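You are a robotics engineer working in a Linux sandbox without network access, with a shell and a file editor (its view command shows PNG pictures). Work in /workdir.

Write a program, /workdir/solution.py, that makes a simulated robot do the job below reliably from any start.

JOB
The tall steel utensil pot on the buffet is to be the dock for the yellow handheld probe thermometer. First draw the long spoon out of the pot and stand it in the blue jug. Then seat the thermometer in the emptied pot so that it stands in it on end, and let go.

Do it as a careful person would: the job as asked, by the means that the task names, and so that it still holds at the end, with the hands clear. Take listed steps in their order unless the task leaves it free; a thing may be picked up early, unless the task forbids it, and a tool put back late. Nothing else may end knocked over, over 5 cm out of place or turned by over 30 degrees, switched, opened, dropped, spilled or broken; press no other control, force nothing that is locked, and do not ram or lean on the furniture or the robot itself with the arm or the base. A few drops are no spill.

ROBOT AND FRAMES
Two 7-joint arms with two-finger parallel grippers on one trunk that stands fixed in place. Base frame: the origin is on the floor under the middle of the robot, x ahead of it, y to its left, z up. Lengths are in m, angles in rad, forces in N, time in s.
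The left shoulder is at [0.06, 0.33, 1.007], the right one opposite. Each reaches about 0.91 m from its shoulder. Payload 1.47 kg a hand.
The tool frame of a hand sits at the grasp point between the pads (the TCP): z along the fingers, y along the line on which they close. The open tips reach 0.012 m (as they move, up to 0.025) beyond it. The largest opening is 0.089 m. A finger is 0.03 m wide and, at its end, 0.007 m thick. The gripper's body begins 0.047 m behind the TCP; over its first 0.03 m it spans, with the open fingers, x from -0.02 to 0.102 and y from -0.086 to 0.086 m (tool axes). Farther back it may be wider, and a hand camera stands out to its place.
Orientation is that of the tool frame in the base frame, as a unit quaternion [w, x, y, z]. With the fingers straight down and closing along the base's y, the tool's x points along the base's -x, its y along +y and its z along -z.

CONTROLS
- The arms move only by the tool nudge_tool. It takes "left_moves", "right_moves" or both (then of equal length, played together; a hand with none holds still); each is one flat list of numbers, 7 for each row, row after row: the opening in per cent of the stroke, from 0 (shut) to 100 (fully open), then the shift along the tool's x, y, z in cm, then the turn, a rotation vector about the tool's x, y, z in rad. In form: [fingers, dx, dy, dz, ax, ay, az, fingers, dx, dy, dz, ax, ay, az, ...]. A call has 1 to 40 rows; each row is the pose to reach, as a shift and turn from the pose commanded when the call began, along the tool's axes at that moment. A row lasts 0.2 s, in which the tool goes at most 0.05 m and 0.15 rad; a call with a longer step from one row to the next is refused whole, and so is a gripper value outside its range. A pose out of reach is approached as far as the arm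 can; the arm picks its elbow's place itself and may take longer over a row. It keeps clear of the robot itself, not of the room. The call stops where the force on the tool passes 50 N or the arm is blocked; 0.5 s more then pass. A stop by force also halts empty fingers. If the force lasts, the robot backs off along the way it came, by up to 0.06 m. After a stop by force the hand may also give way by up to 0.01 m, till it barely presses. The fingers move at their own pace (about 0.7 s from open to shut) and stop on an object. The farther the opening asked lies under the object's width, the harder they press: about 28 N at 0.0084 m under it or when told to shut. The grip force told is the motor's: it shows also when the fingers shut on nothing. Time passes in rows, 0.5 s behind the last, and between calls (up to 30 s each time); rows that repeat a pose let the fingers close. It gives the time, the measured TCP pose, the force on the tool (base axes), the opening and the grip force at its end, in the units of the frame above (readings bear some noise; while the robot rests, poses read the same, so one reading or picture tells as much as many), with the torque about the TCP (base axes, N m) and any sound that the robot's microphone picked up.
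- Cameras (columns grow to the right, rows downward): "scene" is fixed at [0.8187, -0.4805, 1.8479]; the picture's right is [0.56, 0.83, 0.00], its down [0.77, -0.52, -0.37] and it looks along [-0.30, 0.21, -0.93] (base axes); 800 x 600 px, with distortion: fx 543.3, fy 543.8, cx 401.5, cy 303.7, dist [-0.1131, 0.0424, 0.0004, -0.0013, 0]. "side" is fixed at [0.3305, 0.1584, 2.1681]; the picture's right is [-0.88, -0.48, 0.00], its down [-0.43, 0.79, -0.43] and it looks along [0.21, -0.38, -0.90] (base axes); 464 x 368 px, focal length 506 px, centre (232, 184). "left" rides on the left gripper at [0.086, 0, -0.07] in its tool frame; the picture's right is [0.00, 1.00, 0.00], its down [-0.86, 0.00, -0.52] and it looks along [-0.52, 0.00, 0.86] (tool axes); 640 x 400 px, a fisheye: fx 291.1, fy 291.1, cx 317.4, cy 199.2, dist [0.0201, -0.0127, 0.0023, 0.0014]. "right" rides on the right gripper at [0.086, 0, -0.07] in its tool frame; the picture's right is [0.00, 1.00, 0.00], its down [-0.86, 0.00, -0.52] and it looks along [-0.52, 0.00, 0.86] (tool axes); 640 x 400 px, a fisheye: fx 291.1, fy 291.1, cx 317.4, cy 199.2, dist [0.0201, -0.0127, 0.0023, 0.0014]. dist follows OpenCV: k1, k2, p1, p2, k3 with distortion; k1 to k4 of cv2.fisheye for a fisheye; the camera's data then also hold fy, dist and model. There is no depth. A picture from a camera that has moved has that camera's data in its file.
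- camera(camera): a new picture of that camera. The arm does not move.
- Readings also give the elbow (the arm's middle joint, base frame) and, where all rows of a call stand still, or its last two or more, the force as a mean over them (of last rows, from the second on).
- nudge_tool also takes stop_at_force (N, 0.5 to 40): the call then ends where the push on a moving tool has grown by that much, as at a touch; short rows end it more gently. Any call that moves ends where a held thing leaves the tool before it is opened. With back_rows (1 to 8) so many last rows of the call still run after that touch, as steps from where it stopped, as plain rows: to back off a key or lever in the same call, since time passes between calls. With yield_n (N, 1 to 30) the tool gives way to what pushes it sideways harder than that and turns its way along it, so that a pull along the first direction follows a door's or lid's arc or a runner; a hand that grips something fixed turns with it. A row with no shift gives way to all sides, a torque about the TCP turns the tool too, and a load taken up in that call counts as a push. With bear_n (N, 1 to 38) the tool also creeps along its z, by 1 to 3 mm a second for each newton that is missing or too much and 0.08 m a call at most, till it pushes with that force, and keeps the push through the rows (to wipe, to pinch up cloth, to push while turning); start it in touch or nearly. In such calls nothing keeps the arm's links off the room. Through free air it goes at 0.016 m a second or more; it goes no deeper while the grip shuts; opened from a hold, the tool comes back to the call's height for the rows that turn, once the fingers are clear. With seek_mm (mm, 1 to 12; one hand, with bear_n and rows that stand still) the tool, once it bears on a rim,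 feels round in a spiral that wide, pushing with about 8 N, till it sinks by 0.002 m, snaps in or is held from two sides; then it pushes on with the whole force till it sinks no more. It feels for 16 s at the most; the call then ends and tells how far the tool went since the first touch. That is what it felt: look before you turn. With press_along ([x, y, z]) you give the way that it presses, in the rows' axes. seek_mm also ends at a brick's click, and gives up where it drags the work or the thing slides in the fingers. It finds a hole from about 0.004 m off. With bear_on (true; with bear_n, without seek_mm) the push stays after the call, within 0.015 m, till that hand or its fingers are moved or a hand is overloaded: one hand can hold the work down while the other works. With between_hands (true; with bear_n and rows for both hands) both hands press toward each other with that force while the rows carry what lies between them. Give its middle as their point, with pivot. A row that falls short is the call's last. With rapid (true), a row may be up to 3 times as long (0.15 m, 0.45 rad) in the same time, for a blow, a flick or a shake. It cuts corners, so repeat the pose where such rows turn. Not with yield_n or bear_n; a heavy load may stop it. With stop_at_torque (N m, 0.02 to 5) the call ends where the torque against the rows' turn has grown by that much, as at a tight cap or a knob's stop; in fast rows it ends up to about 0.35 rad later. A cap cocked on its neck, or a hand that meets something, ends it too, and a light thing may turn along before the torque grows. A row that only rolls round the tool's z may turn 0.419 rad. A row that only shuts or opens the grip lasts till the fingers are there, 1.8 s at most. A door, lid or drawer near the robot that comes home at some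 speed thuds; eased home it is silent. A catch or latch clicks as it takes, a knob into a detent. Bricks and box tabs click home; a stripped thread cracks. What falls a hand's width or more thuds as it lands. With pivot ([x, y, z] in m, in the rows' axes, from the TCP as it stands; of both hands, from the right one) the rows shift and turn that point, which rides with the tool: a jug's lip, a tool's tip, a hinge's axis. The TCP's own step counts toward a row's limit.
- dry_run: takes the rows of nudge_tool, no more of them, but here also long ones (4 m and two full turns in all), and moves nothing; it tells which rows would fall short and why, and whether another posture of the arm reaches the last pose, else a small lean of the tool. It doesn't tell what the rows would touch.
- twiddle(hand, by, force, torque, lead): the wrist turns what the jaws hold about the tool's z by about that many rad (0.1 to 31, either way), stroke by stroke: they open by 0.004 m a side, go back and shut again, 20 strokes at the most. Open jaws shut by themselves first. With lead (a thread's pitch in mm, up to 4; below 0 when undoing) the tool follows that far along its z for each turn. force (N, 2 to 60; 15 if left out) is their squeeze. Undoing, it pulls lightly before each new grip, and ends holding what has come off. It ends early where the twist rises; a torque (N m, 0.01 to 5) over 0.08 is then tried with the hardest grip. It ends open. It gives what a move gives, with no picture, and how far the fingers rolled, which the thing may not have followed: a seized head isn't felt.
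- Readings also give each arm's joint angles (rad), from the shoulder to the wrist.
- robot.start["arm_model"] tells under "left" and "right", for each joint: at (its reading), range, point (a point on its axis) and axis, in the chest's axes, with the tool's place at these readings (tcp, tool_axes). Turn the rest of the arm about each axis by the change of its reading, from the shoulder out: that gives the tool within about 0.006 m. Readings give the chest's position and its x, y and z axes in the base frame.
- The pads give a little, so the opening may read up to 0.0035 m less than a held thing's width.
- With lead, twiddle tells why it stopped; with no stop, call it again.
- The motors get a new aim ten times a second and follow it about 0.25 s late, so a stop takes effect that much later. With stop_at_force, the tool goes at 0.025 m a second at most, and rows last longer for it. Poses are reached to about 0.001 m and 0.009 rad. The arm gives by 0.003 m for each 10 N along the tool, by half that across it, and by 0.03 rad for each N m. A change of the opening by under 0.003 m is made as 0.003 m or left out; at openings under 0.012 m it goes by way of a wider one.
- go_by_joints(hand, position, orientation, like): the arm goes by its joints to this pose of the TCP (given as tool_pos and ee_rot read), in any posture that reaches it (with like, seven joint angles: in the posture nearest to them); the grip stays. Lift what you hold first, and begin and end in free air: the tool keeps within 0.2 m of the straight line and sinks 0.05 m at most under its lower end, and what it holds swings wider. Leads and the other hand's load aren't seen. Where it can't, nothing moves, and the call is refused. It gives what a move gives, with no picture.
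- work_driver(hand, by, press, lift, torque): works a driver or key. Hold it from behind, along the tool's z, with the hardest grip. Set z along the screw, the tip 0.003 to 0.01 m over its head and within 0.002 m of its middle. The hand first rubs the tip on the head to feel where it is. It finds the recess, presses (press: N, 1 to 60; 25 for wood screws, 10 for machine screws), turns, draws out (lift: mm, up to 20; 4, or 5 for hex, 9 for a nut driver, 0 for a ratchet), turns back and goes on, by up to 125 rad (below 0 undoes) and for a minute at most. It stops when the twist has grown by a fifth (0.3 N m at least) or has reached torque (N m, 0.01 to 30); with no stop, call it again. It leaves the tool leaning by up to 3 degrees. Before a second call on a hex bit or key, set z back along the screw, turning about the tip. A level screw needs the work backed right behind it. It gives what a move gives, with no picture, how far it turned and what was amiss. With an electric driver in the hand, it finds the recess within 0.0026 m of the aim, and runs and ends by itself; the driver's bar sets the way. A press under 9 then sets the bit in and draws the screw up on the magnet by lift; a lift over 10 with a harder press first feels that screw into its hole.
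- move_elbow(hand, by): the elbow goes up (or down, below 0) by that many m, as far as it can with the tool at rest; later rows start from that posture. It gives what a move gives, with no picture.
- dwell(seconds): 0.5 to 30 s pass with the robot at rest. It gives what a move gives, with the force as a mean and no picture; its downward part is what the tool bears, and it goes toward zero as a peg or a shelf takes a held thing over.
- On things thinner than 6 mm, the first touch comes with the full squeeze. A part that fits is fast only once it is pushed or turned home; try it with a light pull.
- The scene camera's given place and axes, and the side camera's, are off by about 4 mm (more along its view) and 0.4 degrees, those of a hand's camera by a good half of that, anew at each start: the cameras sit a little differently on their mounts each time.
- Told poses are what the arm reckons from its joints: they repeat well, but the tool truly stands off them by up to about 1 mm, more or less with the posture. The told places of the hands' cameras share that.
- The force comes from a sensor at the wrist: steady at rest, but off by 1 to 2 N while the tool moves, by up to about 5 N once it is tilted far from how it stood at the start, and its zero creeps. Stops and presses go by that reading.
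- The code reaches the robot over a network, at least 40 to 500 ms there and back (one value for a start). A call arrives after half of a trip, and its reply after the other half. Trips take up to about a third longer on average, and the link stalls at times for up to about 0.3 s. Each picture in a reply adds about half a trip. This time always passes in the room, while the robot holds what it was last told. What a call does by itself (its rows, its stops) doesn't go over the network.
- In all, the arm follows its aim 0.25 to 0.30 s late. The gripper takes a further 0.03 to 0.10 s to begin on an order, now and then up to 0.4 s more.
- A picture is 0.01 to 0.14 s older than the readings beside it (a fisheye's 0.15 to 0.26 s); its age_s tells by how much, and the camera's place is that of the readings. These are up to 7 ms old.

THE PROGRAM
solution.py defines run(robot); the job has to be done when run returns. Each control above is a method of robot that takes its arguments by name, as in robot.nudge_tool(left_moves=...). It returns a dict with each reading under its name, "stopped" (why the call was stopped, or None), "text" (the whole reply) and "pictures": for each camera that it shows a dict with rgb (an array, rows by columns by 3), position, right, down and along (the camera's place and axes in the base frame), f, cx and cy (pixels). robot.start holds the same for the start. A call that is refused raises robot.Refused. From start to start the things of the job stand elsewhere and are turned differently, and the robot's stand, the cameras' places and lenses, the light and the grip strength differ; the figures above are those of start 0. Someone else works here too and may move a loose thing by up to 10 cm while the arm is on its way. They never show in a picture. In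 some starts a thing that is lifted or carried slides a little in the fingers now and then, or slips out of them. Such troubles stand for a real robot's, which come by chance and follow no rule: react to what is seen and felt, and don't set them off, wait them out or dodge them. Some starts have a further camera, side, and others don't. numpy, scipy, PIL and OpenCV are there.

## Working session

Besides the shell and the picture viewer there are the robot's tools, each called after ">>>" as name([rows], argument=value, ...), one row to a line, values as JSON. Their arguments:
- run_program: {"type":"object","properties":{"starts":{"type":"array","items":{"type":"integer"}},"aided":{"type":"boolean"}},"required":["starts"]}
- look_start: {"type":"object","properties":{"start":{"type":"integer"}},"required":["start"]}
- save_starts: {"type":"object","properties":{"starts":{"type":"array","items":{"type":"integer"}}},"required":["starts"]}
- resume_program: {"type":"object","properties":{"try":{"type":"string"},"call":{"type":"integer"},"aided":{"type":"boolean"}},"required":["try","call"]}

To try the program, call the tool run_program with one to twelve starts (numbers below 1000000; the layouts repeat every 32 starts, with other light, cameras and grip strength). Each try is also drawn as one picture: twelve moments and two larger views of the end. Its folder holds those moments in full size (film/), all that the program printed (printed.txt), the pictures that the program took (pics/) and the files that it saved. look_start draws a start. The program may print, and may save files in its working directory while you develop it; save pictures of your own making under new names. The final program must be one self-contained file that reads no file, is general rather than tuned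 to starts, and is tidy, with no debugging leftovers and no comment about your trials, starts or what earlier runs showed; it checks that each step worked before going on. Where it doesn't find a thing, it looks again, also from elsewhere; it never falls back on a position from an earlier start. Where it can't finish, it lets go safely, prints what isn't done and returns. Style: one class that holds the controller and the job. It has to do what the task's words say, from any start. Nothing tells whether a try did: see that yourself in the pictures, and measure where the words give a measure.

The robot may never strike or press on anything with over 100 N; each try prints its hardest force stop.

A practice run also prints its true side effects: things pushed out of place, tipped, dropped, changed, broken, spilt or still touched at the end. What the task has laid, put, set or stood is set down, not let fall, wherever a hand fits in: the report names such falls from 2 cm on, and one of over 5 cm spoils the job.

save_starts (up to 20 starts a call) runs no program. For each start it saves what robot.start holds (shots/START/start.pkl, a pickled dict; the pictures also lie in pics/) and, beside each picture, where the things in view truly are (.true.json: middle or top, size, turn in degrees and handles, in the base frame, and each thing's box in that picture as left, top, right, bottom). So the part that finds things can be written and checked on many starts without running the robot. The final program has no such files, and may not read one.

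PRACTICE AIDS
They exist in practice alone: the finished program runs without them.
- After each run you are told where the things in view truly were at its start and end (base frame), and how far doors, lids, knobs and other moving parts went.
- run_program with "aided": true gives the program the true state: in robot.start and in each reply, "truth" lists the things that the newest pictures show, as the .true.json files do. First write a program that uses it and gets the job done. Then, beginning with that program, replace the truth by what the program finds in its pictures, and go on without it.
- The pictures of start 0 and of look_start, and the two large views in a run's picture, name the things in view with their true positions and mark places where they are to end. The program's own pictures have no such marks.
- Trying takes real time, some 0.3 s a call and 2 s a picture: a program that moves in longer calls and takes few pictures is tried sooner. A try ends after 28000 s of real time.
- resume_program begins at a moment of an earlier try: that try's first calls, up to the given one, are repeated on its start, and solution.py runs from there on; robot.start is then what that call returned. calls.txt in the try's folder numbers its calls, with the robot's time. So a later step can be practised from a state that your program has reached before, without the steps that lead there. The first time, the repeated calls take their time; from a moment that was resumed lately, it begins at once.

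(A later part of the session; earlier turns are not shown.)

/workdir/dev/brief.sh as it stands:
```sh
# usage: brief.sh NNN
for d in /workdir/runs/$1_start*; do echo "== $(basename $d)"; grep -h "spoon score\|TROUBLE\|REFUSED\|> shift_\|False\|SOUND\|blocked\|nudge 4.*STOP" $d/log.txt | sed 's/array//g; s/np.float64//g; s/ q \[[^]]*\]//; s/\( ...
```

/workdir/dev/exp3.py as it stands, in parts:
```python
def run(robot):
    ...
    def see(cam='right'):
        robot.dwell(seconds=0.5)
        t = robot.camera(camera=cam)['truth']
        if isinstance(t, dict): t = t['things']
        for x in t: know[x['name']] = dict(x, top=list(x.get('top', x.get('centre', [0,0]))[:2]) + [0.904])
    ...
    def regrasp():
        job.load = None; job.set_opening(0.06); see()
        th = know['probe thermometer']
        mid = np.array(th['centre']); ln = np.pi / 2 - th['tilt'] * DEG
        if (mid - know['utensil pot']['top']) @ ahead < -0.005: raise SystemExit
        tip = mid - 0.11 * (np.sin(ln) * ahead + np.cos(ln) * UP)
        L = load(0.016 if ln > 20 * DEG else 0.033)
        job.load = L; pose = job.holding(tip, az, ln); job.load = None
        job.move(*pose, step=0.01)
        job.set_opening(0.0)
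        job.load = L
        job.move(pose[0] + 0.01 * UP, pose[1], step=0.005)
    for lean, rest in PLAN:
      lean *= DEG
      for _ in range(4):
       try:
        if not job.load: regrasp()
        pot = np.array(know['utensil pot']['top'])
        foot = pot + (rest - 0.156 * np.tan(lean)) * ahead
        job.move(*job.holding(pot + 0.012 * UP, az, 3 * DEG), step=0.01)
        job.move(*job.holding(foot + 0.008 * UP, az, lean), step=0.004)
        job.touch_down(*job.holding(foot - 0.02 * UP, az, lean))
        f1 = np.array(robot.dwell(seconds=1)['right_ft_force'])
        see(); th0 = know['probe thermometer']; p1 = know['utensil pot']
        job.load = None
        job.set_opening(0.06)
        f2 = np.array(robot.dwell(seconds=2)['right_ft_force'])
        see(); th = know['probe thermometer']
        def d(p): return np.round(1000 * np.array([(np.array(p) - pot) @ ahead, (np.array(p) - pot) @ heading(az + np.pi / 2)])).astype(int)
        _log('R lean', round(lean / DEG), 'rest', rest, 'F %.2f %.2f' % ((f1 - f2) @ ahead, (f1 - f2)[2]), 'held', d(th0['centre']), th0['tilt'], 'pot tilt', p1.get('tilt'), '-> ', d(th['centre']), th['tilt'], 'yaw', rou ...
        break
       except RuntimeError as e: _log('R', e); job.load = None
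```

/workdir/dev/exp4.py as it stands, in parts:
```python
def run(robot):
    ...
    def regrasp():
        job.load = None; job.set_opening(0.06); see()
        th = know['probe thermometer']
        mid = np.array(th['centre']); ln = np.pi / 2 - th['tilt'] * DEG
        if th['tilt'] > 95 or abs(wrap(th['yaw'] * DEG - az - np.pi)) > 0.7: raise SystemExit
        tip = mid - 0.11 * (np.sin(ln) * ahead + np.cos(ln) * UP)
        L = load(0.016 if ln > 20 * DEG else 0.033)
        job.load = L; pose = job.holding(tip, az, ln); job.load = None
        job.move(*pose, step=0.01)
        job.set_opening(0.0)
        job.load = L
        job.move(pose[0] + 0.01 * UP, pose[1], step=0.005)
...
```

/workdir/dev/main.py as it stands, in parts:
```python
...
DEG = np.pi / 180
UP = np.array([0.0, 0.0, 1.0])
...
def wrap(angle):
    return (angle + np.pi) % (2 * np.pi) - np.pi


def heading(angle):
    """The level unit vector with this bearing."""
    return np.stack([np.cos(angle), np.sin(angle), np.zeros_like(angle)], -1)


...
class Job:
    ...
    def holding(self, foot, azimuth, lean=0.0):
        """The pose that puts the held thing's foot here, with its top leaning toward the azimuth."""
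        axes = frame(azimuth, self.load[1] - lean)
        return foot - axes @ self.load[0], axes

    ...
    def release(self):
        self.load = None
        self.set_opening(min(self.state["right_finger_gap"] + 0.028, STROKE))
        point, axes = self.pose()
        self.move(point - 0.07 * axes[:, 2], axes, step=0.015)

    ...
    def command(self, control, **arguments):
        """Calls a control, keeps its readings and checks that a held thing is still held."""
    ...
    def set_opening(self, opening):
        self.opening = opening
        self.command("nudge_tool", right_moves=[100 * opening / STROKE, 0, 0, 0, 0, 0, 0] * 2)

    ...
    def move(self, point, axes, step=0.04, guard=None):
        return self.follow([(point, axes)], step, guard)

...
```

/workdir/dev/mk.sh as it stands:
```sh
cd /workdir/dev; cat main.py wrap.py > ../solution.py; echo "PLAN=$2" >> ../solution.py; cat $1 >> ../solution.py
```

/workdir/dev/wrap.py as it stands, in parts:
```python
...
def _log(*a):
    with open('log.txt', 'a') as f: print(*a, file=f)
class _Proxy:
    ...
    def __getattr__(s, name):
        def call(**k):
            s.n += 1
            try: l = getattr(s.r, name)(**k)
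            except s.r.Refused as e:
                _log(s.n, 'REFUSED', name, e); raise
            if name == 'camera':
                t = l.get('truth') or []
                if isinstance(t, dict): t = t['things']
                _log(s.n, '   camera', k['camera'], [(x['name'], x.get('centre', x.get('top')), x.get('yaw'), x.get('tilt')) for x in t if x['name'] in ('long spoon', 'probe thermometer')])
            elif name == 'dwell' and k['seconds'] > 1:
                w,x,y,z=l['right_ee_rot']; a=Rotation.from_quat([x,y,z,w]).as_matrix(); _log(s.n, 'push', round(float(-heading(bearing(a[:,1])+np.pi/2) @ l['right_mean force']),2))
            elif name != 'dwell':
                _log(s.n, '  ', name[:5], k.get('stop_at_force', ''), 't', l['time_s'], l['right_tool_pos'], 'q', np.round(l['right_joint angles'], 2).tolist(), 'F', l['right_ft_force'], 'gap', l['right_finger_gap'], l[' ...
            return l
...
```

>>> run_program(starts=[38,48,35,11,12,14,15], aided=true)

```text
start 38: the program ran to its end; ended at 275 s after 186 calls; force stops 0; side effects: none; picture: runs/017_start38/film.png
truly, at the start (base frame, m): long spoon middle [0.822, -0.315, 1.02], turned 117.0 degrees; spare jug top [0.402, -0.349, 0.905], turned -154.0 degrees; probe thermometer middle [0.328, -0.552, 0.909], turned -84.0 degrees; utensil pot top [0.838, -0.346, 0.904], turned 97.0 degrees; thermometer button middle [0.319, -0.467, 0.921], slid to -0.0 (shut 0.0, open 0.003); enamel jug middle [0.423, -0.339, 0.975], turned -154.0 degrees; cheese slice middle [0.349, 0.089, 0.927], turned 66.0 degrees; margarine tub lid middle [0.468, 0.069, 0.961], turned -66.0 degrees; cheese slice middle [0.351, 0.087, 0.918], turned -12.0 degrees; cheese slice middle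 [0.361, 0.1, 0.921], turned 14.0 degrees; cheese slice middle [0.349, 0.109, 0.924], turned 40.0 degrees; cheese slice middle [0.353, 0.087, 0.909], turned -90.0 degrees; cheese slice middle [0.347, 0.107, 0.915], turned -38.0 degrees; cheese slice middle [0.36, 0.104, 0.912], turned -64.0 degrees; margarine tub middle [0.468, 0.069, 0.933], turned -66.0 degrees; cheese platter middle [0.408, 0.104, 0.908], turned -90.0 degrees
truly, at the end (base frame, m): long spoon middle [0.426, -0.317, 1.022], turned -134.0 degrees; spare jug top [0.404, -0.348, 0.905], turned -154.0 degrees; probe thermometer middle [0.841, -0.343, 1.002], turned -147.0 degrees; utensil pot top [0.838, -0.346, 0.904], turned 98.0 degrees; enamel jug middle [0.424, -0.338, 0.975], turned -154.0 degrees; cream cheese tub lid middle [0.468, 0.164, 0.981], turned -75.0 degrees; jam pouch middle [0.591, -0.339, 0.977], turned -96.0 degrees; cheese slice middle [0.349, 0.109, 0.924], turned 40.0 degrees; cheese slice middle [0.349, 0.089, 0.927], turned 66.0 degrees; jam pouch middle [0.643, -0.339, 0.977], turned -96.0 degrees; cheese slice middle [0.361, 0.1, 0.921], turned 14.0 degrees; cheese slice middle [0.347, 0.107, 0.915], turned -38.0 degrees; cream cheese tub middle [0.468, 0.164, 0.943], turned -75.0 degrees; cheese slice middle [0.351, 0.087, 0.918], turned -12.0 degrees; margarine tub lid middle [0.468, 0.069, 0.961], turned -66.0 degrees; cheese slice middle [0.36, 0.104, 0.912], turned -64.0 degrees
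truly, parts that move: thermometer button slides from 0 (shut) to 3 (open) mm: -0 at the start, -0 to -0 on the way, -0 at the end; bread tongs arm turns from 0 (shut) to 14 (open) degrees: -0 at the start, -0 to -0 on the way, -0 at the end; bread box lid turns from 0 (shut) to 88 (open) degrees: -0 at the start, -0 to -0 on the way, -0 at the end; toaster browning dial turns from 0 (shut) to 250 (open) degrees: 100 at the start, 100 to 100 on the way, 100 at the end; toaster cancel button slides from 0 (shut) to 2 (open) mm: -0 at the start, -0 to -0 on the way, -0 at the end; toaster oven temperature dial turns from 0 (shut) to 270 (open) degrees: 0 at the start, 0 to 0 on the way, 0 at the end
trouble: dock_thermometer the thermometer is no longer where it was seen

start 48: the program ran to its end; ended at 293 s after 169 calls; force stops 0; side effects: none; picture: runs/017_start48/film.png
truly, at the start (base frame, m): long spoon middle [0.831, -0.294, 1.02], turned -71.0 degrees; probe thermometer middle [0.363, -0.405, 0.909], turned -12.0 degrees; utensil pot top [0.82, -0.261, 0.904], turned -91.0 degrees; thermometer button middle [0.28, -0.388, 0.921], slid to -0.0 (shut 0.0, open 0.003); margarine tub lid middle [0.418, 0.069, 0.961], turned -66.0 degrees; jam pouch middle [0.541, -0.338, 0.977], turned -96.0 degrees; cheese slice middle [0.299, 0.089, 0.927], turned 66.0 degrees; cream cheese tub lid middle [0.418, 0.164, 0.981], turned -75.0 degrees; cheese slice middle [0.301, 0.087, 0.918], turned -12.0 degrees; cheese slice middle [0.311, 0.1, 0.921], turned 14.0 degrees; margarine tub middle [0.418, 0.069, 0.933], turned -66.0 degrees; cheese slice middle [0.299, 0.109, 0.924], turned 40.0 degrees; enamel jug middle [0.45, -0.124, 0.975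], turned -138.0 degrees; cheese slice middle [0.303, 0.087, 0.909], turned -90.0 degrees; cheese slice middle [0.297, 0.107, 0.915], turned -38.0 degrees; cheese slice middle [0.31, 0.104, 0.912], turned -64.0 degrees
truly, at the end (base frame, m): long spoon middle [0.445, -0.105, 1.021], turned 66.0 degrees; spare jug top [0.433, -0.139, 0.905], turned -138.0 degrees; probe thermometer middle [0.848, -0.253, 1.013], turned -154.0 degrees; utensil pot top [0.82, -0.261, 0.904], turned -91.0 degrees; cream cheese tub lid middle [0.418, 0.164, 0.981], turned -75.0 degrees; enamel jug middle [0.45, -0.124, 0.975], turned -138.0 degrees; jam pouch middle [0.541, -0.338, 0.977], turned -96.0 degrees; jam pouch middle [0.593, -0.338, 0.977], turned -96.0 degrees; cream cheese tub middle [0.418, 0.164, 0.943], turned -75.0 degrees; margarine tub lid middle [0.418, 0.069, 0.961], turned -66.0 degrees; cheese slice middle [0.299, 0.109, 0.924], turned 40.0 degrees; cheese slice middle [0.299, 0.089, 0.927], turned 66.0 degrees; cheese slice middle [0.311, 0.1, 0.921], turned 14.0 degrees; jam pouch middle [0.645, -0.338, 0.977], turned -96.0 degrees; cheese slice middle [0.297, 0.107, 0.915], turned -38.0 degrees; cheese slice middle [0.301, 0.087, 0.918], turned -12.0 degrees
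truly, parts that move: thermometer button slides from 0 (shut) to 3 (open) mm: -0 at the start, -0 to -0 on the way, -0 at the end; bread tongs arm turns from 0 (shut) to 14 (open) degrees: -0 at the start, -0 to -0 on the way, -0 at the end; toaster browning dial turns from 0 (shut) to 250 (open) degrees: 100 at the start, 100 to 100 on the way, 100 at the end; toaster cancel button slides from 0 (shut) to 2 (open) mm: -0 at the start, -0 to -0 on the way, -0 at the end; toaster lever slides from 0 (shut) to 76 (open) mm: -0 at the start, -0 to -0 on the way, -0 at the end; bread box lid turns from 0 (shut) to 88 (open) degrees: -0 at the start, -0 to -0 on the way, -0 at the end
trouble: dock_thermometer the thermometer is no longer where it was seen

start 35: the program ran to its end; ended at 234 s after 143 calls; force stops 0; side effects: none; picture: runs/017_start35/film.png
truly, at the start (base frame, m): long spoon middle [0.62, -0.175, 1.02], turned -134.0 degrees; spare jug top [0.395, -0.062, 0.905], turned 6.0 degrees; probe thermometer middle [0.428, -0.326, 0.909], turned -40.0 degrees; utensil pot top [0.644, -0.15, 0.904], turned -154.0 degrees; thermometer button middle [0.363, -0.272, 0.921], slid to -0.0 (shut 0.0, open 0.003); enamel jug middle [0.372, -0.064, 0.975], turned 6.0 degrees; margarine tub lid middle [0.468, 0.119, 0.961], turned -66.0 degrees; cheese slice middle [0.349, 0.139, 0.927], turned 66.0 degrees; cheese slice middle [0.351, 0.137, 0.918], turned -12.0 degrees; cheese slice middle [0.349, 0.159, 0.924], turned 40.0 degrees; cheese slice middle [0.361, 0.15, 0.921], turned 14.0 degrees; cheese slice middle [0.353, 0.137, 0.909], turned -90.0 degrees; cheese slice middle [0.347, 0.157, 0.915], turned -38.0 degrees;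 cheese slice middle [0.36, 0.154, 0.912], turned -64.0 degrees; margarine tub middle [0.468, 0.119, 0.933], turned -66.0 degrees; cream cheese tub lid middle [0.468, 0.214, 0.981], turned -75.0 degrees
truly, at the end (base frame, m): long spoon middle [0.409, -0.029, 1.021], turned -104.0 degrees; spare jug top [0.395, -0.062, 0.905], turned 6.0 degrees; probe thermometer middle [0.67, -0.138, 1.013], turned -144.0 degrees; utensil pot top [0.645, -0.151, 0.904], turned -153.0 degrees; thermometer button middle [0.669, -0.137, 1.099], slid to -0.0 (shut 0.0, open 0.003); cream cheese tub lid middle [0.468, 0.214, 0.981], turned -75.0 degrees; jam pouch middle [0.591, -0.289, 0.977], turned -96.0 degrees; cheese slice middle [0.349, 0.159, 0.924], turned 40.0 degrees; cheese slice middle [0.349, 0.139, 0.927], turned 66.0 degrees; cheese slice middle [0.361, 0.15, 0.921], turned 14.0 degrees; margarine tub lid middle [0.468, 0.119, 0.961], turned -66.0 degrees; cheese slice middle [0.347, 0.157, 0.915], turned -38.0 degrees; jam pouch middle [0.643, -0.289, 0.977], turned -96.0 degrees; cheese slice middle [0.351, 0.137, 0.918], turned -12.0 degrees; enamel jug middle [0.372, -0.064, 0.975], turned 6.0 degrees; cheese slice middle [0.36, 0.154, 0.912], turned -64.0 degrees
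truly, parts that move: thermometer button slides from 0 (shut) to 3 (open) mm: -0 at the start, -0 to -0 on the way, -0 at the end; toaster cancel button slides from 0 (shut) to 2 (open) mm: -0 at the start, -0 to -0 on the way, -0 at the end; toaster lever slides from 0 (shut) to 76 (open) mm: -0 at the start, -0 to -0 on the way, -0 at the end; toaster browning dial turns from 0 (shut) to 250 (open) degrees: 100 at the start, 100 to 100 on the way, 100 at the end; bread tongs arm turns from 0 (shut) to 14 (open) degrees: -0 at the start, -0 to -0 on the way, -0 at the end

start 11: the program ran to its end; ended at 236 s after 136 calls; force stops 0; side effects: none; picture: runs/017_start11/film.png
truly, at the start (base frame, m): long spoon middle [0.639, -0.117, 1.02], turned -151.0 degrees; spare jug top [0.515, -0.069, 0.905], turned 4.0 degrees; probe thermometer middle [0.325, -0.359, 0.909], turned 55.0 degrees; utensil pot top [0.67, -0.1, 0.904], turned -171.0 degrees; margarine tub lid middle [0.418, 0.119, 0.961], turned -66.0 degrees; cream cheese tub lid middle [0.418, 0.214, 0.981], turned -75.0 degrees; enamel jug middle [0.492, -0.071, 0.975], turned 4.0 degrees; margarine tub middle [0.418, 0.119, 0.933], turned -66.0 degrees; cheese slice middle [0.299, 0.139, 0.927], turned 66.0 degrees; cheese slice middle [0.311, 0.15, 0.921], turned 14.0 degrees; cheese slice middle [0.301, 0.137, 0.918], turned -12.0 degrees; cheese slice middle [0.299, 0.159, 0.924], turned 40.0 degrees; cream cheese tub middle [0.418, 0.214, 0.943], turned -75.0 degrees; cheese platter middle [0.358, 0.154, 0.908], turned -90.0 degrees; cheese slice middle [0.303, 0.137, 0.909], turned -90.0 degrees; cheese slice middle [0.31, 0.154, 0.912], turned -64.0 degrees
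truly, at the end (base frame, m): long spoon middle [0.54, -0.044, 1.021], turned -132.0 degrees; spare jug top [0.515, -0.069, 0.905], turned 4.0 degrees; probe thermometer middle [0.678, -0.101, 1.002], turned -147.0 degrees; utensil pot top [0.672, -0.101, 0.904], turned -168.0 degrees; cream cheese tub lid middle [0.418, 0.214, 0.981], turned -75.0 degrees; jam pouch middle [0.541, -0.289, 0.977], turned -96.0 degrees; jam pouch middle [0.593, -0.289, 0.977], turned -96.0 degrees; margarine tub lid middle [0.418, 0.119, 0.961], turned -66.0 degrees; thermometer button middle [0.701, -0.084, 1.082], slid to -0.0 (shut 0.0, open 0.003); cheese slice middle [0.299, 0.159, 0.924], turned 40.0 degrees; cheese slice middle [0.299, 0.139, 0.927], turned 66.0 degrees; cream cheese tub middle [0.418, 0.214, 0.943], turned -75.0 degrees; cheese slice middle [0.311, 0.15, 0.921], turned 14.0 degrees; enamel jug middle [0.492, -0.071, 0.975], turned 4.0 degrees; cheese slice middle [0.297, 0.157, 0.915], turned -38.0 degrees; cheese slice middle [0.301, 0.137, 0.918], turned -12.0 degrees
truly, parts that move: thermometer button slides from 0 (shut) to 3 (open) mm: -0 at the start, -0 to -0 on the way, -0 at the end; toaster lever slides from 0 (shut) to 76 (open) mm: -0 at the start, -0 to -0 on the way, -0 at the end; toaster browning dial turns from 0 (shut) to 250 (open) degrees: 100 at the start, 100 to 100 on the way, 100 at the end; toaster cancel button slides from 0 (shut) to 2 (open) mm: -0 at the start, -0 to -0 on the way, -0 at the end; bread tongs arm turns from 0 (shut) to 14 (open) degrees: -0 at the start, -0 to -0 on the way, -0 at the end; toaster oven temperature dial turns from 0 (shut) to 270 (open) degrees: 0 at the start, 0 to 0 on the way, 0 at the end

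start 12: the program ran to its end; ended at 225 s after 146 calls; force stops 0; side effects: none; picture: runs/017_start12/film.png
truly, at the start (base frame, m): long spoon middle [0.811, -0.17, 1.02], turned 30.0 degrees; spare jug top [0.526, -0.108, 0.905], turned 82.0 degrees; probe thermometer middle [0.444, -0.328, 0.909], turned 64.0 degrees; utensil pot top [0.781, -0.188, 0.904], turned 10.0 degrees; margarine tub lid middle [0.468, 0.069, 0.961], turned -66.0 degrees; cream cheese tub lid middle [0.468, 0.164, 0.981], turned -75.0 degrees; margarine tub middle [0.468, 0.069, 0.933], turned -66.0 degrees; cream cheese tub middle [0.468, 0.164, 0.943], turned -75.0 degrees; cheese slice middle [0.349, 0.089, 0.927], turned 66.0 degrees; cheese slice middle [0.361, 0.1, 0.921], turned 14.0 degrees; cheese platter middle [0.408, 0.104, 0.908], turned -90.0 degrees; cheese slice middle [0.349, 0.109, 0.924], turned 40.0 degrees; cheese slice middle [0.351, 0.087, 0.918], turned -12.0 degrees; cheese slice middle [0.36, 0.104, 0.912], turned -64.0 degrees; cheese slice middle [0.347, 0.107, 0.915], turned -38.0 degrees; cheese slice middle [0.353, 0.087, 0.909], turned -90.0 degrees
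truly, at the end (base frame, m): long spoon middle [0.551, -0.083, 1.02], turned 45.0 degrees; spare jug top [0.526, -0.108, 0.905], turned 82.0 degrees; probe thermometer middle [0.788, -0.184, 1.002], turned 20.0 degrees; cream cheese tub lid middle [0.468, 0.164, 0.981], turned -75.0 degrees; enamel jug middle [0.523, -0.131, 0.975], turned 82.0 degrees; thermometer button middle [0.741, -0.201, 1.072], slid to -0.0 (shut 0.0, open 0.003); jam pouch middle [0.591, -0.338, 0.977], turned -96.0 degrees; cheese slice middle [0.349, 0.109, 0.924], turned 40.0 degrees; cheese slice middle [0.349, 0.089, 0.927], turned 66.0 degrees; jam pouch middle [0.643, -0.338, 0.977], turned -96.0 degrees; cheese slice middle [0.361, 0.1, 0.921], turned 14.0 degrees; cheese slice middle [0.347, 0.107, 0.915], turned -38.0 degrees; cream cheese tub middle [0.468, 0.164, 0.943], turned -75.0 degrees; cheese slice middle [0.351, 0.087, 0.918], turned -12.0 degrees; margarine tub lid middle [0.468, 0.069, 0.961], turned -66.0 degrees; cheese slice middle [0.36, 0.104, 0.912], turned -64.0 degrees
truly, parts that move: thermometer button slides from 0 (shut) to 3 (open) mm: -0 at the start, -0 to -0 on the way, -0 at the end; toaster browning dial turns from 0 (shut) to 250 (open) degrees: 100 at the start, 100 to 100 on the way, 100 at the end; toaster cancel button slides from 0 (shut) to 2 (open) mm: -0 at the start, -0 to -0 on the way, -0 at the end; toaster lever slides from 0 (shut) to 76 (open) mm: -0 at the start, -0 to -0 on the way, -0 at the end; bread tongs arm turns from 0 (shut) to 14 (open) degrees: -0 at the start, -0 to -0 on the way, -0 at the end

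start 14: the program ran to its end; ended at 248 s after 149 calls; force stops 0; side effects: none; picture: runs/017_start14/film.png
truly, at the start (base frame, m): long spoon middle [0.611, -0.188, 1.02], turned -138.0 degrees; spare jug top [0.441, -0.215, 0.905], turned -20.0 degrees; probe thermometer middle [0.348, -0.446, 0.909], turned -93.0 degrees; utensil pot top [0.637, -0.164, 0.904], turned -158.0 degrees; napkin wad middle [0.384, 0.506, 0.983], turned -90.0 degrees; napkin wad middle [0.384, 0.523, 0.98], turned -90.0 degrees; napkin wad middle [0.384, 0.54, 0.977], turned -90.0 degrees; napkin wad middle [0.384, 0.558, 0.974], turned -90.0 degrees; napkin holder middle [0.384, 0.532, 0.97], turned -90.0 degrees; thermometer button middle [0.352, -0.361, 0.921], slid to -0.0 (shut 0.0, open 0.003); sugar sachet middle [0.529, 0.551, 0.972], turned -89.0 degrees; sugar sachet middle [0.529, 0.551, 0.967], turned -90.0 degrees; serving board middle [0.503, 0.34, 0.92], turned -90.0 degrees; sugar sachet middle [0.529, 0.551, 0.962], turned -89.0 degrees; bread tongs middle [0.556, -0.492, 0.907], turned -5.0 degrees; bread tongs arm middle [0.561, -0.473, 0.907], turned to -0.0 degrees (shut 0.0, open 14.0)
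truly, at the end (base frame, m): long spoon middle [0.459, -0.184, 1.021], turned -119.0 degrees; spare jug top [0.441, -0.215, 0.905], turned -20.0 degrees; probe thermometer middle [0.645, -0.161, 1.002], turned -132.0 degrees; utensil pot top [0.641, -0.163, 0.904], turned -153.0 degrees; thermometer button middle [0.665, -0.139, 1.082], slid to -0.0 (shut 0.0, open 0.003); enamel jug middle [0.42, -0.207, 0.975], turned -20.0 degrees; napkin wad middle [0.384, 0.506, 0.983], turned -90.0 degrees; napkin wad middle [0.384, 0.523, 0.98], turned -90.0 degrees; napkin wad middle [0.384, 0.54, 0.977], turned -90.0 degrees; napkin wad middle [0.384, 0.558, 0.974], turned -90.0 degrees; jam pouch middle [0.591, -0.339, 0.977], turned -96.0 degrees; napkin holder middle [0.384, 0.532, 0.97], turned -90.0 degrees; utensil pot middle [0.641, -0.163, 0.98], turned -153.0 degrees; jam pouch middle [0.643, -0.339, 0.977], turned -96.0 degrees; sugar sachet middle [0.529, 0.551, 0.972], turned -89.0 degrees; sugar sachet middle [0.529, 0.551, 0.967], turned -90.0 degrees
truly, parts that move: thermometer button slides from 0 (shut) to 3 (open) mm: -0 at the start, -0 to -0 on the way, -0 at the end; bread tongs arm turns from 0 (shut) to 14 (open) degrees: -0 at the start, -0 to -0 on the way, -0 at the end; toaster cancel button slides from 0 (shut) to 2 (open) mm: -0 at the start, -0 to -0 on the way, -0 at the end; toaster lever slides from 0 (shut) to 76 (open) mm: -0 at the start, -0 to -0 on the way, -0 at the end; toaster browning dial turns from 0 (shut) to 250 (open) degrees: 100 at the start, 100 to 100 on the way, 100 at the end

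start 15: the program ran to its end; ended at 231 s after 151 calls; force stops 0; side effects: none; picture: runs/017_start15/film.png
truly, at the start (base frame, m): long spoon middle [0.846, -0.231, 1.02], turned 21.0 degrees; spare jug top [0.461, -0.175, 0.905], turned -137.0 degrees; probe thermometer middle [0.336, -0.359, 0.909], turned 102.0 degrees; utensil pot top [0.813, -0.243, 0.904], turned 1.0 degrees; thermometer button middle [0.354, -0.442, 0.921], slid to -0.0 (shut 0.0, open 0.003); cheese slice middle [0.349, 0.089, 0.927], turned 66.0 degrees; margarine tub lid middle [0.468, 0.069, 0.961], turned -66.0 degrees; jam pouch middle [0.591, -0.339, 0.977], turned -96.0 degrees; bread tongs middle [0.556, -0.492, 0.907], turned -5.0 degrees; cheese slice middle [0.351, 0.087, 0.918], turned -12.0 degrees; bread tongs arm middle [0.561, -0.473, 0.907], turned to -0.0 degrees (shut 0.0, open 14.0); cheese slice middle [0.349, 0.109, 0.924], turned 40.0 degrees; cheese slice middle [0.361, 0.1, 0.921], turned 14.0 degrees; cheese slice middle [0.353, 0.087, 0.909], turned -90.0 degrees; cheese slice middle [0.347, 0.107, 0.915], turned -38.0 degrees; enamel jug middle [0.478, -0.16, 0.975], turned -137.0 degrees
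truly, at the end (base frame, m): long spoon middle [0.482, -0.143, 1.022], turned 59.0 degrees; spare jug top [0.462, -0.174, 0.905], turned -137.0 degrees; probe thermometer middle [0.844, -0.233, 1.013], turned -158.0 degrees; utensil pot top [0.814, -0.242, 0.904], turned -1.0 degrees; enamel jug middle [0.478, -0.159, 0.975], turned -137.0 degrees; cream cheese tub lid middle [0.468, 0.164, 0.981], turned -75.0 degrees; jam pouch middle [0.591, -0.339, 0.977], turned -96.0 degrees; cheese slice middle [0.349, 0.109, 0.924], turned 40.0 degrees; cheese slice middle [0.349, 0.089, 0.927], turned 66.0 degrees; jam pouch middle [0.643, -0.339, 0.977], turned -96.0 degrees; cheese slice middle [0.361, 0.1, 0.921], turned 14.0 degrees; cheese slice middle [0.347, 0.107, 0.915], turned -38.0 degrees; cream cheese tub middle [0.468, 0.164, 0.943], turned -75.0 degrees; cheese slice middle [0.351, 0.087, 0.918], turned -12.0 degrees; margarine tub lid middle [0.468, 0.069, 0.961], turned -66.0 degrees; cheese slice middle [0.36, 0.104, 0.912], turned -64.0 degrees
truly, parts that move: thermometer button slides from 0 (shut) to 3 (open) mm: -0 at the start, -0 to -0 on the way, -0 at the end; bread tongs arm turns from 0 (shut) to 14 (open) degrees: -0 at the start, -0 to -0 on the way, -0 at the end; toaster browning dial turns from 0 (shut) to 250 (open) degrees: 100 at the start, 100 to 100 on the way, 100 at the end; toaster cancel button slides from 0 (shut) to 2 (open) mm: -0 at the start, -0 to -0 on the way, -0 at the end; toaster lever slides from 0 (shut) to 76 (open) mm: -0 at the start, -0 to -0 on the way, -0 at the end; bread box lid turns from 0 (shut) to 88 (open) degrees: -0 at the start, -0 to -0 on the way, -0 at the end
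```

```bash
cd /workdir && sh dev/brief.sh 017
```

```text
== 017_start11
spoon score 0.505 next 0.282 
spoon score 0.426 next 0.186 
push: 1.53 1.56 1.62 1.9
push: 1.46 1.48 1.5 1.33 1.3 2.12
134    camera right [('long spoon', [0.54, -0.044, 1.021], -132.0, 10), ('probe thermometer', [0.678, -0.101, 1.002], -147.0, 62)]
== 017_start12
spoon score 0.492 next 0.320 
spoon score 0.437 next 0.179 
98 nudge 4 t 150.7 [0.787, -0.188, 1.146] F [-0.3, -0.7, 0.6] gap 0.032 27.2 elb 1.266 STOP stopped in row 17 (right han
push: 0.06 0.49
push: 0.6 0.61 0.7 0.5 0.38 0.74 0.43 0.82
144    camera right [('long spoon', [0.551, -0.083, 1.02], 45.0, 11), ('probe thermometer', [0.788, -0.184, 1.002], 20.0, 118)]
== 017_start14
spoon score 0.405 next 0.231 
spoon score 0.438 next 0.123 
push: 0.24 0.17 0.29 0.37 0.28 0.4 0.54 1.1
push: 0.52 0.47 0.42 0.47 0.44 0.45 0.91
147    camera right [('long spoon', [0.459, -0.184, 1.021], -119.0, 10), ('probe thermometer', [0.645, -0.161, 1.002], -132.0, 62)]
== 017_start15
spoon score 0.445 next 0.294 
spoon score 0.312 next 0.172 
push: 0.59 0.73 0.72 0.58 0.51 0.79 0.74 0.78 0.75 1.25
push: -0.25 -0.31 -0.23 -0.21 0.06 0.17
149    camera right [('long spoon', [0.482, -0.143, 1.022], 59.0, 6), ('probe thermometer', [0.844, -0.233, 1.013], -158.0, 82)]
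== 017_start35
spoon score 0.457 next 0.256 
spoon score 0.359 next 0.188 
push: -0.25 -0.19 -0.19 -0.57 -0.05 -0.5 -0.07
push: 1.07 0.94 0.85 0.84 1.6
141    camera right [('long spoon', [0.409, -0.029, 1.021], -104.0, 11), ('probe thermometer', [0.67, -0.138, 1.013], -144.0, 83)]
== 017_start38
spoon score 0.632 next 0.326 
spoon score 0.314 next 0.178 
< still_lies [] False
TROUBLE dock_thermometer the thermometer is no longer where it was seen
> shift_thermometer []
push: -0.2 -0.09 -0.2 -0.17 -0.1 0.0 -0.07 -0.2 -0.18 0.72
push: -0.56 -0.36 -0.58 -0.23
184    camera right [('long spoon', [0.426, -0.317, 1.022], -134.0, 7), ('probe thermometer', [0.841, -0.343, 1.002], -147.0, 63)]
== 017_start48
spoon score 0.467 next 0.268 
spoon score 0.409 next 0.158 
> shift_thermometer []
< still_lies [] False
TROUBLE dock_thermometer the thermometer is no longer where it was seen
push: 0.23 0.33 0.03 -0.12 0.13 -0.12 -0.04 0.03 0.36
push: 0.37 -0.24 0.24 0.99
167    camera right [('long spoon', [0.445, -0.105, 1.021], 66.0, 10), ('probe thermometer', [0.848, -0.253, 1.013], -154.0, 83)]
```

```bash
cd /workdir && for s in 11 14; do echo "== $s"; sed -n "/> stand_in \['pot'\]/,/thermometer_stands/p" runs/017_start$s/log.txt | grep -v "^>" | sed "s/ q \[[^]]*\]//; s/('long spoon', [^)]*)//; s/elb.*STOP.*/STOP/; s/elb.*//; s/array//g; s/np.float64//; s/probe thermometer//; s/  */ /g; s/ t [0-9.]*//; s/gap 0.03[0-9]* [0-9.]*//" | awk '/< locate/{n++} n==1' | grep -v "go_by\|gap 0.08\|over_v\|find_rims\|push" | cut -c1-110; done
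```

```text
== 11
< locate ['pot'] (([ 0.6726, -0.1015, 1.06 ]), (0.6013645342915181))
98 nudge [0.656, -0.1138, 1.2909] F [-1.7, 0.2, -0.4]  
99 nudge 4 [0.6792, -0.0968, 1.1291] F [-2.0, 0.0, -0.2]  
101 camera right [, ('', [0.688, -0.09, 1.041], -147.0, 84)]
102 nudge 2 [0.6799, -0.0972, 1.1012] F [-1.7, 0.4, 1.0]  STOP
103 nudge 2 [0.6797, -0.0973, 1.1012] F [-1.6, 0.3, 1.0]  STOP
104 nudge [0.6836, -0.0952, 1.1125] F [-1.7, 0.2, -0.6]  
106 nudge [0.6841, -0.0942, 1.1128] F [-1.6, -0.2, -0.3]  
108 nudge [0.686, -0.0932, 1.1139] F [-1.9, -0.1, 0.0]  
110 nudge [0.6873, -0.0928, 1.1131] F [-1.8, 0.1, 0.2]  
112 nudge [0.6882, -0.0918, 1.1136] F [-1.6, 0.1, 0.0]  
114 nudge [0.6897, -0.0907, 1.1129] F [-2.7, 0.0, 0.3]  
116 nudge [0.6879, -0.0909, 1.1091] F [-1.9, -0.1, -0.3]  
117 nudge 2 [0.6869, -0.0917, 1.1013] F [-2.0, 0.3, 1.2]  STOP
118 nudge 2 [0.6867, -0.0918, 1.1013] F [-1.7, 0.2, 1.1]  STOP
119 nudge [0.6867, -0.0918, 1.1011] F [-1.8, 0.3, 0.3] gap 0.0601 0.1 
120 nudge [0.6351, -0.1274, 1.1321] F [-1.4, 0.3, 0.2] gap 0.0601 0.1 
121 nudge [0.6356, -0.1279, 1.2147] F [-1.5, 0.1, 0.9] gap 0.0601 0.1 
125 camera right [, ('', [0.678, -0.101, 1.002], -147.0, 62)]
== 14
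< locate ['pot'] (([ 0.6395, -0.1646, 1.06 ]), (0.9413311479729276))
109 nudge [0.626, -0.1813, 1.2888] F [-0.2, -0.4, 0.1]  
110 nudge 4 [0.6421, -0.157, 1.1301] F [-0.2, -0.3, -0.1]  
112 camera right [, ('', [0.649, -0.147, 1.041], -129.0, 84)]
113 nudge 2 [0.6431, -0.1578, 1.1024] F [-0.3, -0.4, 0.9]  STOP
114 nudge 2 [0.643, -0.1578, 1.1024] F [-0.2, -0.2, 1.0]  STOP
115 nudge [0.6458, -0.1541, 1.1149] F [-0.3, -0.4, 0.0]  
117 nudge [0.6454, -0.1535, 1.1144] F [-0.4, -0.3, -0.1]  
119 nudge [0.6473, -0.1516, 1.1142] F [-0.3, -0.3, -0.1]  
121 nudge [0.6482, -0.1498, 1.1143] F [-0.3, -0.2, -0.1]  
123 nudge [0.6495, -0.15, 1.1143] F [-0.3, -0.5, 0.1]  
125 nudge [0.6502, -0.1483, 1.1144] F [-0.3, -0.9, 0.0]  
127 nudge [0.6505, -0.1472, 1.1142] F [-0.3, -1.0, 0.0]  
129 nudge [0.65, -0.1484, 1.1105] F [-0.4, -0.3, -0.3]  
130 nudge 2 [0.6496, -0.1497, 1.1025] F [-0.3, -0.2, 1.1]  STOP
131 nudge 2 [0.6495, -0.1496, 1.1025] F [-0.2, -0.1, 0.9]  STOP
132 nudge [0.6494, -0.1494, 1.1021] F [-0.2, -0.2, 0.5] gap 0.0601 0.1 
133 nudge [0.6117, -0.2002, 1.1337] F [-0.4, -0.1, 0.7] gap 0.0601 0.1 
134 nudge [0.6124, -0.2001, 1.2144] F [0.0, -0.5, 0.4] gap 0.0601 0.0 
138 camera right [, ('', [0.645, -0.161, 1.002], -132.0, 62)]
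```

```bash
cd /workdir/dev && python3 - <<'E'
s=open('exp3.py').read()
s=s.replace("['right_ft_force']","['right_mean force']").replace("for lean, rest in PLAN:","for lean, rest, side, mode in PLAN:")
s=s.replace("foot = pot + (rest - 0.156 * np.tan(lean)) * ahead","foot = pot + (rest - 0.156 * np.tan(lean)) * ahead + side * heading(az + np.pi / 2)")
s=s.replace("job.move(*job.holding(foot + 0.008 * UP, az, lean), step=0.004)","job.move(*job.holding(foot + 0.015 * UP, az, lean), step=0.004)").replace("pot + 0.012 * UP","pot + 0.02 * UP")
s=s.replace('''        job.set_opening(0.06)
        f2 =''','''        if mode == 'slow':
            for g in (0.033, 0.0365, 0.04): job.set_opening(g); job.command('dwell', seconds=0.5)
        job.set_opening(0.06)
        f2 =''')
s=s.replace("        _log('R lean', round(lean / DEG), 'rest', rest,","        job.release(); see()\n        _log('R', mode, 'side', side, 'after', know['probe thermometer']['tilt'], 'lean', round(lean / DEG), 'rest', rest,")
s=s.replace("if (mid - know['utensil pot']['top']) @ ahead < -0.005: raise SystemExit","if th['tilt'] > 95 or abs(wrap(th['yaw'] * DEG - az - np.pi)) > 0.7: raise SystemExit")
open('exp5.py','w').write(s)
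E
sh mk.sh exp5.py "[(l,r,s,m) for l in (6,3) for r in (0.035,0.033) for s in (0,-0.003) for m in ('fast','slow')]"
```

```text
(no output)
```

>>> resume_program(try="017_start11", call=98, aided=true)

```text
start 11: the program ran to its end; ended at 756 s after 382 calls; force stops 0; side effects: none; picture: runs/018_start11/film.png
truly, at the start (base frame, m): long spoon middle [0.639, -0.117, 1.02], turned -151.0 degrees; spare jug top [0.515, -0.069, 0.905], turned 4.0 degrees; probe thermometer middle [0.325, -0.359, 0.909], turned 55.0 degrees; utensil pot top [0.67, -0.1, 0.904], turned -171.0 degrees; margarine tub lid middle [0.418, 0.119, 0.961], turned -66.0 degrees; cream cheese tub lid middle [0.418, 0.214, 0.981], turned -75.0 degrees; enamel jug middle [0.492, -0.071, 0.975], turned 4.0 degrees; margarine tub middle [0.418, 0.119, 0.933], turned -66.0 degrees; cheese slice middle [0.299, 0.139, 0.927], turned 66.0 degrees; cheese slice middle [0.311, 0.15, 0.921], turned 14.0 degrees; cheese slice middle [0.301, 0.137, 0.918], turned -12.0 degrees; cheese slice middle [0.299, 0.159, 0.924], turned 40.0 degrees; cream cheese tub middle [0.418, 0.214, 0.943], turned -75.0 degrees; cheese platter middle [0.358, 0.154, 0.908], turned -90.0 degrees; cheese slice middle [0.303, 0.137, 0.909], turned -90.0 degrees; cheese slice middle [0.31, 0.154, 0.912], turned -64.0 degrees
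truly, at the end (base frame, m): long spoon middle [0.54, -0.044, 1.021], turned -132.0 degrees; spare jug top [0.515, -0.069, 0.905], turned 4.0 degrees; probe thermometer middle [0.703, -0.083, 1.014], turned -141.0 degrees; utensil pot top [0.674, -0.1, 0.904], turned -166.0 degrees; thermometer button middle [0.699, -0.084, 1.099], slid to -0.0 (shut 0.0, open 0.003); utensil pot middle [0.674, -0.1, 0.98], turned -166.0 degrees; enamel jug middle [0.492, -0.071, 0.975], turned 4.0 degrees; jam pouch middle [0.645, -0.289, 0.977], turned -96.0 degrees; jam pouch middle [0.593, -0.289, 0.977], turned -96.0 degrees; toaster browning dial middle [0.69, 0.02, 0.938], turned to 100.0 degrees (shut 0.0, open 250.0); jam pouch middle [0.541, -0.289, 0.977], turned -96.0 degrees; wooden caddy middle [0.591, -0.289, 0.93], turned -90.0 degrees; toaster lever middle [0.66, 0.118, 1.024], slid to -0.0 (shut 0.0, open 0.076); toaster middle [0.66, 0.136, 0.995], turned 0.0 degrees; cream cheese tub lid middle [0.418, 0.214, 0.981], turned -75.0 degrees; margarine tub lid middle [0.418, 0.119, 0.961], turned -66.0 degrees
truly, parts that move: thermometer button slides from 0 (shut) to 3 (open) mm: -0 at the start, -0 to -0 on the way, -0 at the end; toaster lever slides from 0 (shut) to 76 (open) mm: -0 at the start, -0 to -0 on the way, -0 at the end; toaster browning dial turns from 0 (shut) to 250 (open) degrees: 100 at the start, 100 to 100 on the way, 100 at the end; bread tongs arm turns from 0 (shut) to 14 (open) degrees: -0 at the start, -0 to -0 on the way, -0 at the end; toaster oven temperature dial turns from 0 (shut) to 270 (open) degrees: 0 at the start, 0 to 0 on the way, 0 at the end; toaster cancel button slides from 0 (shut) to 2 (open) mm: -0 at the start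, -0 to -0 on the way, -0 at the end
```

```bash
cd /workdir && grep "^R" runs/018_start11/log.txt | sed 's/pot tilt 0//; s/  */ /g'
```

```text
R fast side 0 after 83 lean 6 rest 0.035 F 0.07 0.60 held [29 0] 84 -> [30 0] 83 yaw -4 pot [0 0] -171.0
R slow side 0 after 84 lean 6 rest 0.035 F -0.00 0.69 held [29 0] 84 -> [31 1] 84 yaw -4 pot [ 1 -1] -170.0
R fast side -0.003 after 84 lean 6 rest 0.035 F 0.42 0.64 held [29 -2] 84 -> [30 -2] 84 yaw -7 pot [0 0] -170.0
R slow side -0.003 after 83 lean 6 rest 0.035 F 0.27 -0.13 held [30 -2] 84 -> [31 -3] 83 yaw -4 pot [-1 -1] -169.0
R fast side 0 after 62 lean 6 rest 0.033 F 0.05 0.06 held [27 1] 84 -> [6 0] 62 yaw -8 pot [ 1 -1] -169.0
R slow side 0 after 62 lean 6 rest 0.033 F 0.12 0.09 held [28 2] 85 -> [6 3] 62 yaw -9 pot [0 0] -168.0
R fast side -0.003 after 83 lean 6 rest 0.033 F 0.09 0.15 held [28 -1] 85 -> [32 0] 83 yaw -6 pot [1 0] -167.0
R slow side -0.003 after 62 lean 6 rest 0.033 F -0.28 0.62 held [27 -3] 84 -> [ 5 -3] 62 yaw 2 pot [0 0] -167.0
R fast side 0 after 86 lean 3 rest 0.035 F 0.08 0.35 held [32 0] 88 -> [34 -2] 86 yaw -10 pot [0 0] -167.0
R slow side 0 after 86 lean 3 rest 0.035 F 0.04 0.36 held [32 0] 87 -> [33 -1] 86 yaw -9 pot [0 0] -167.0
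R fast side -0.003 after 87 lean 3 rest 0.035 F -0.13 0.61 held [34 -2] 87 -> [34 -2] 87 yaw 4 pot [0 0] -167.0
R slow side -0.003 after 86 lean 3 rest 0.035 F 0.07 0.36 held [34 -2] 87 -> [34 -2] 86 yaw 6 pot [ 1 -1] -167.0
R fast side 0 after 85 lean 3 rest 0.033 F 0.07 0.20 held [30 0] 87 -> [33 -1] 85 yaw -4 pot [0 0] -167.0
R slow side 0 after 86 lean 3 rest 0.033 F 0.03 0.17 held [30 1] 87 -> [33 0] 86 yaw -8 pot [0 0] -167.0
R fast side -0.003 after 85 lean 3 rest 0.033 F 0.08 0.32 held [30 -2] 87 -> [33 -1] 85 yaw 2 pot [0 0] -166.0
R slow side -0.003 after 85 lean 3 rest 0.033 F -0.03 0.52 held [30 -2] 87 -> [34 -2] 85 yaw 4 pot [0 0] -166.0
```

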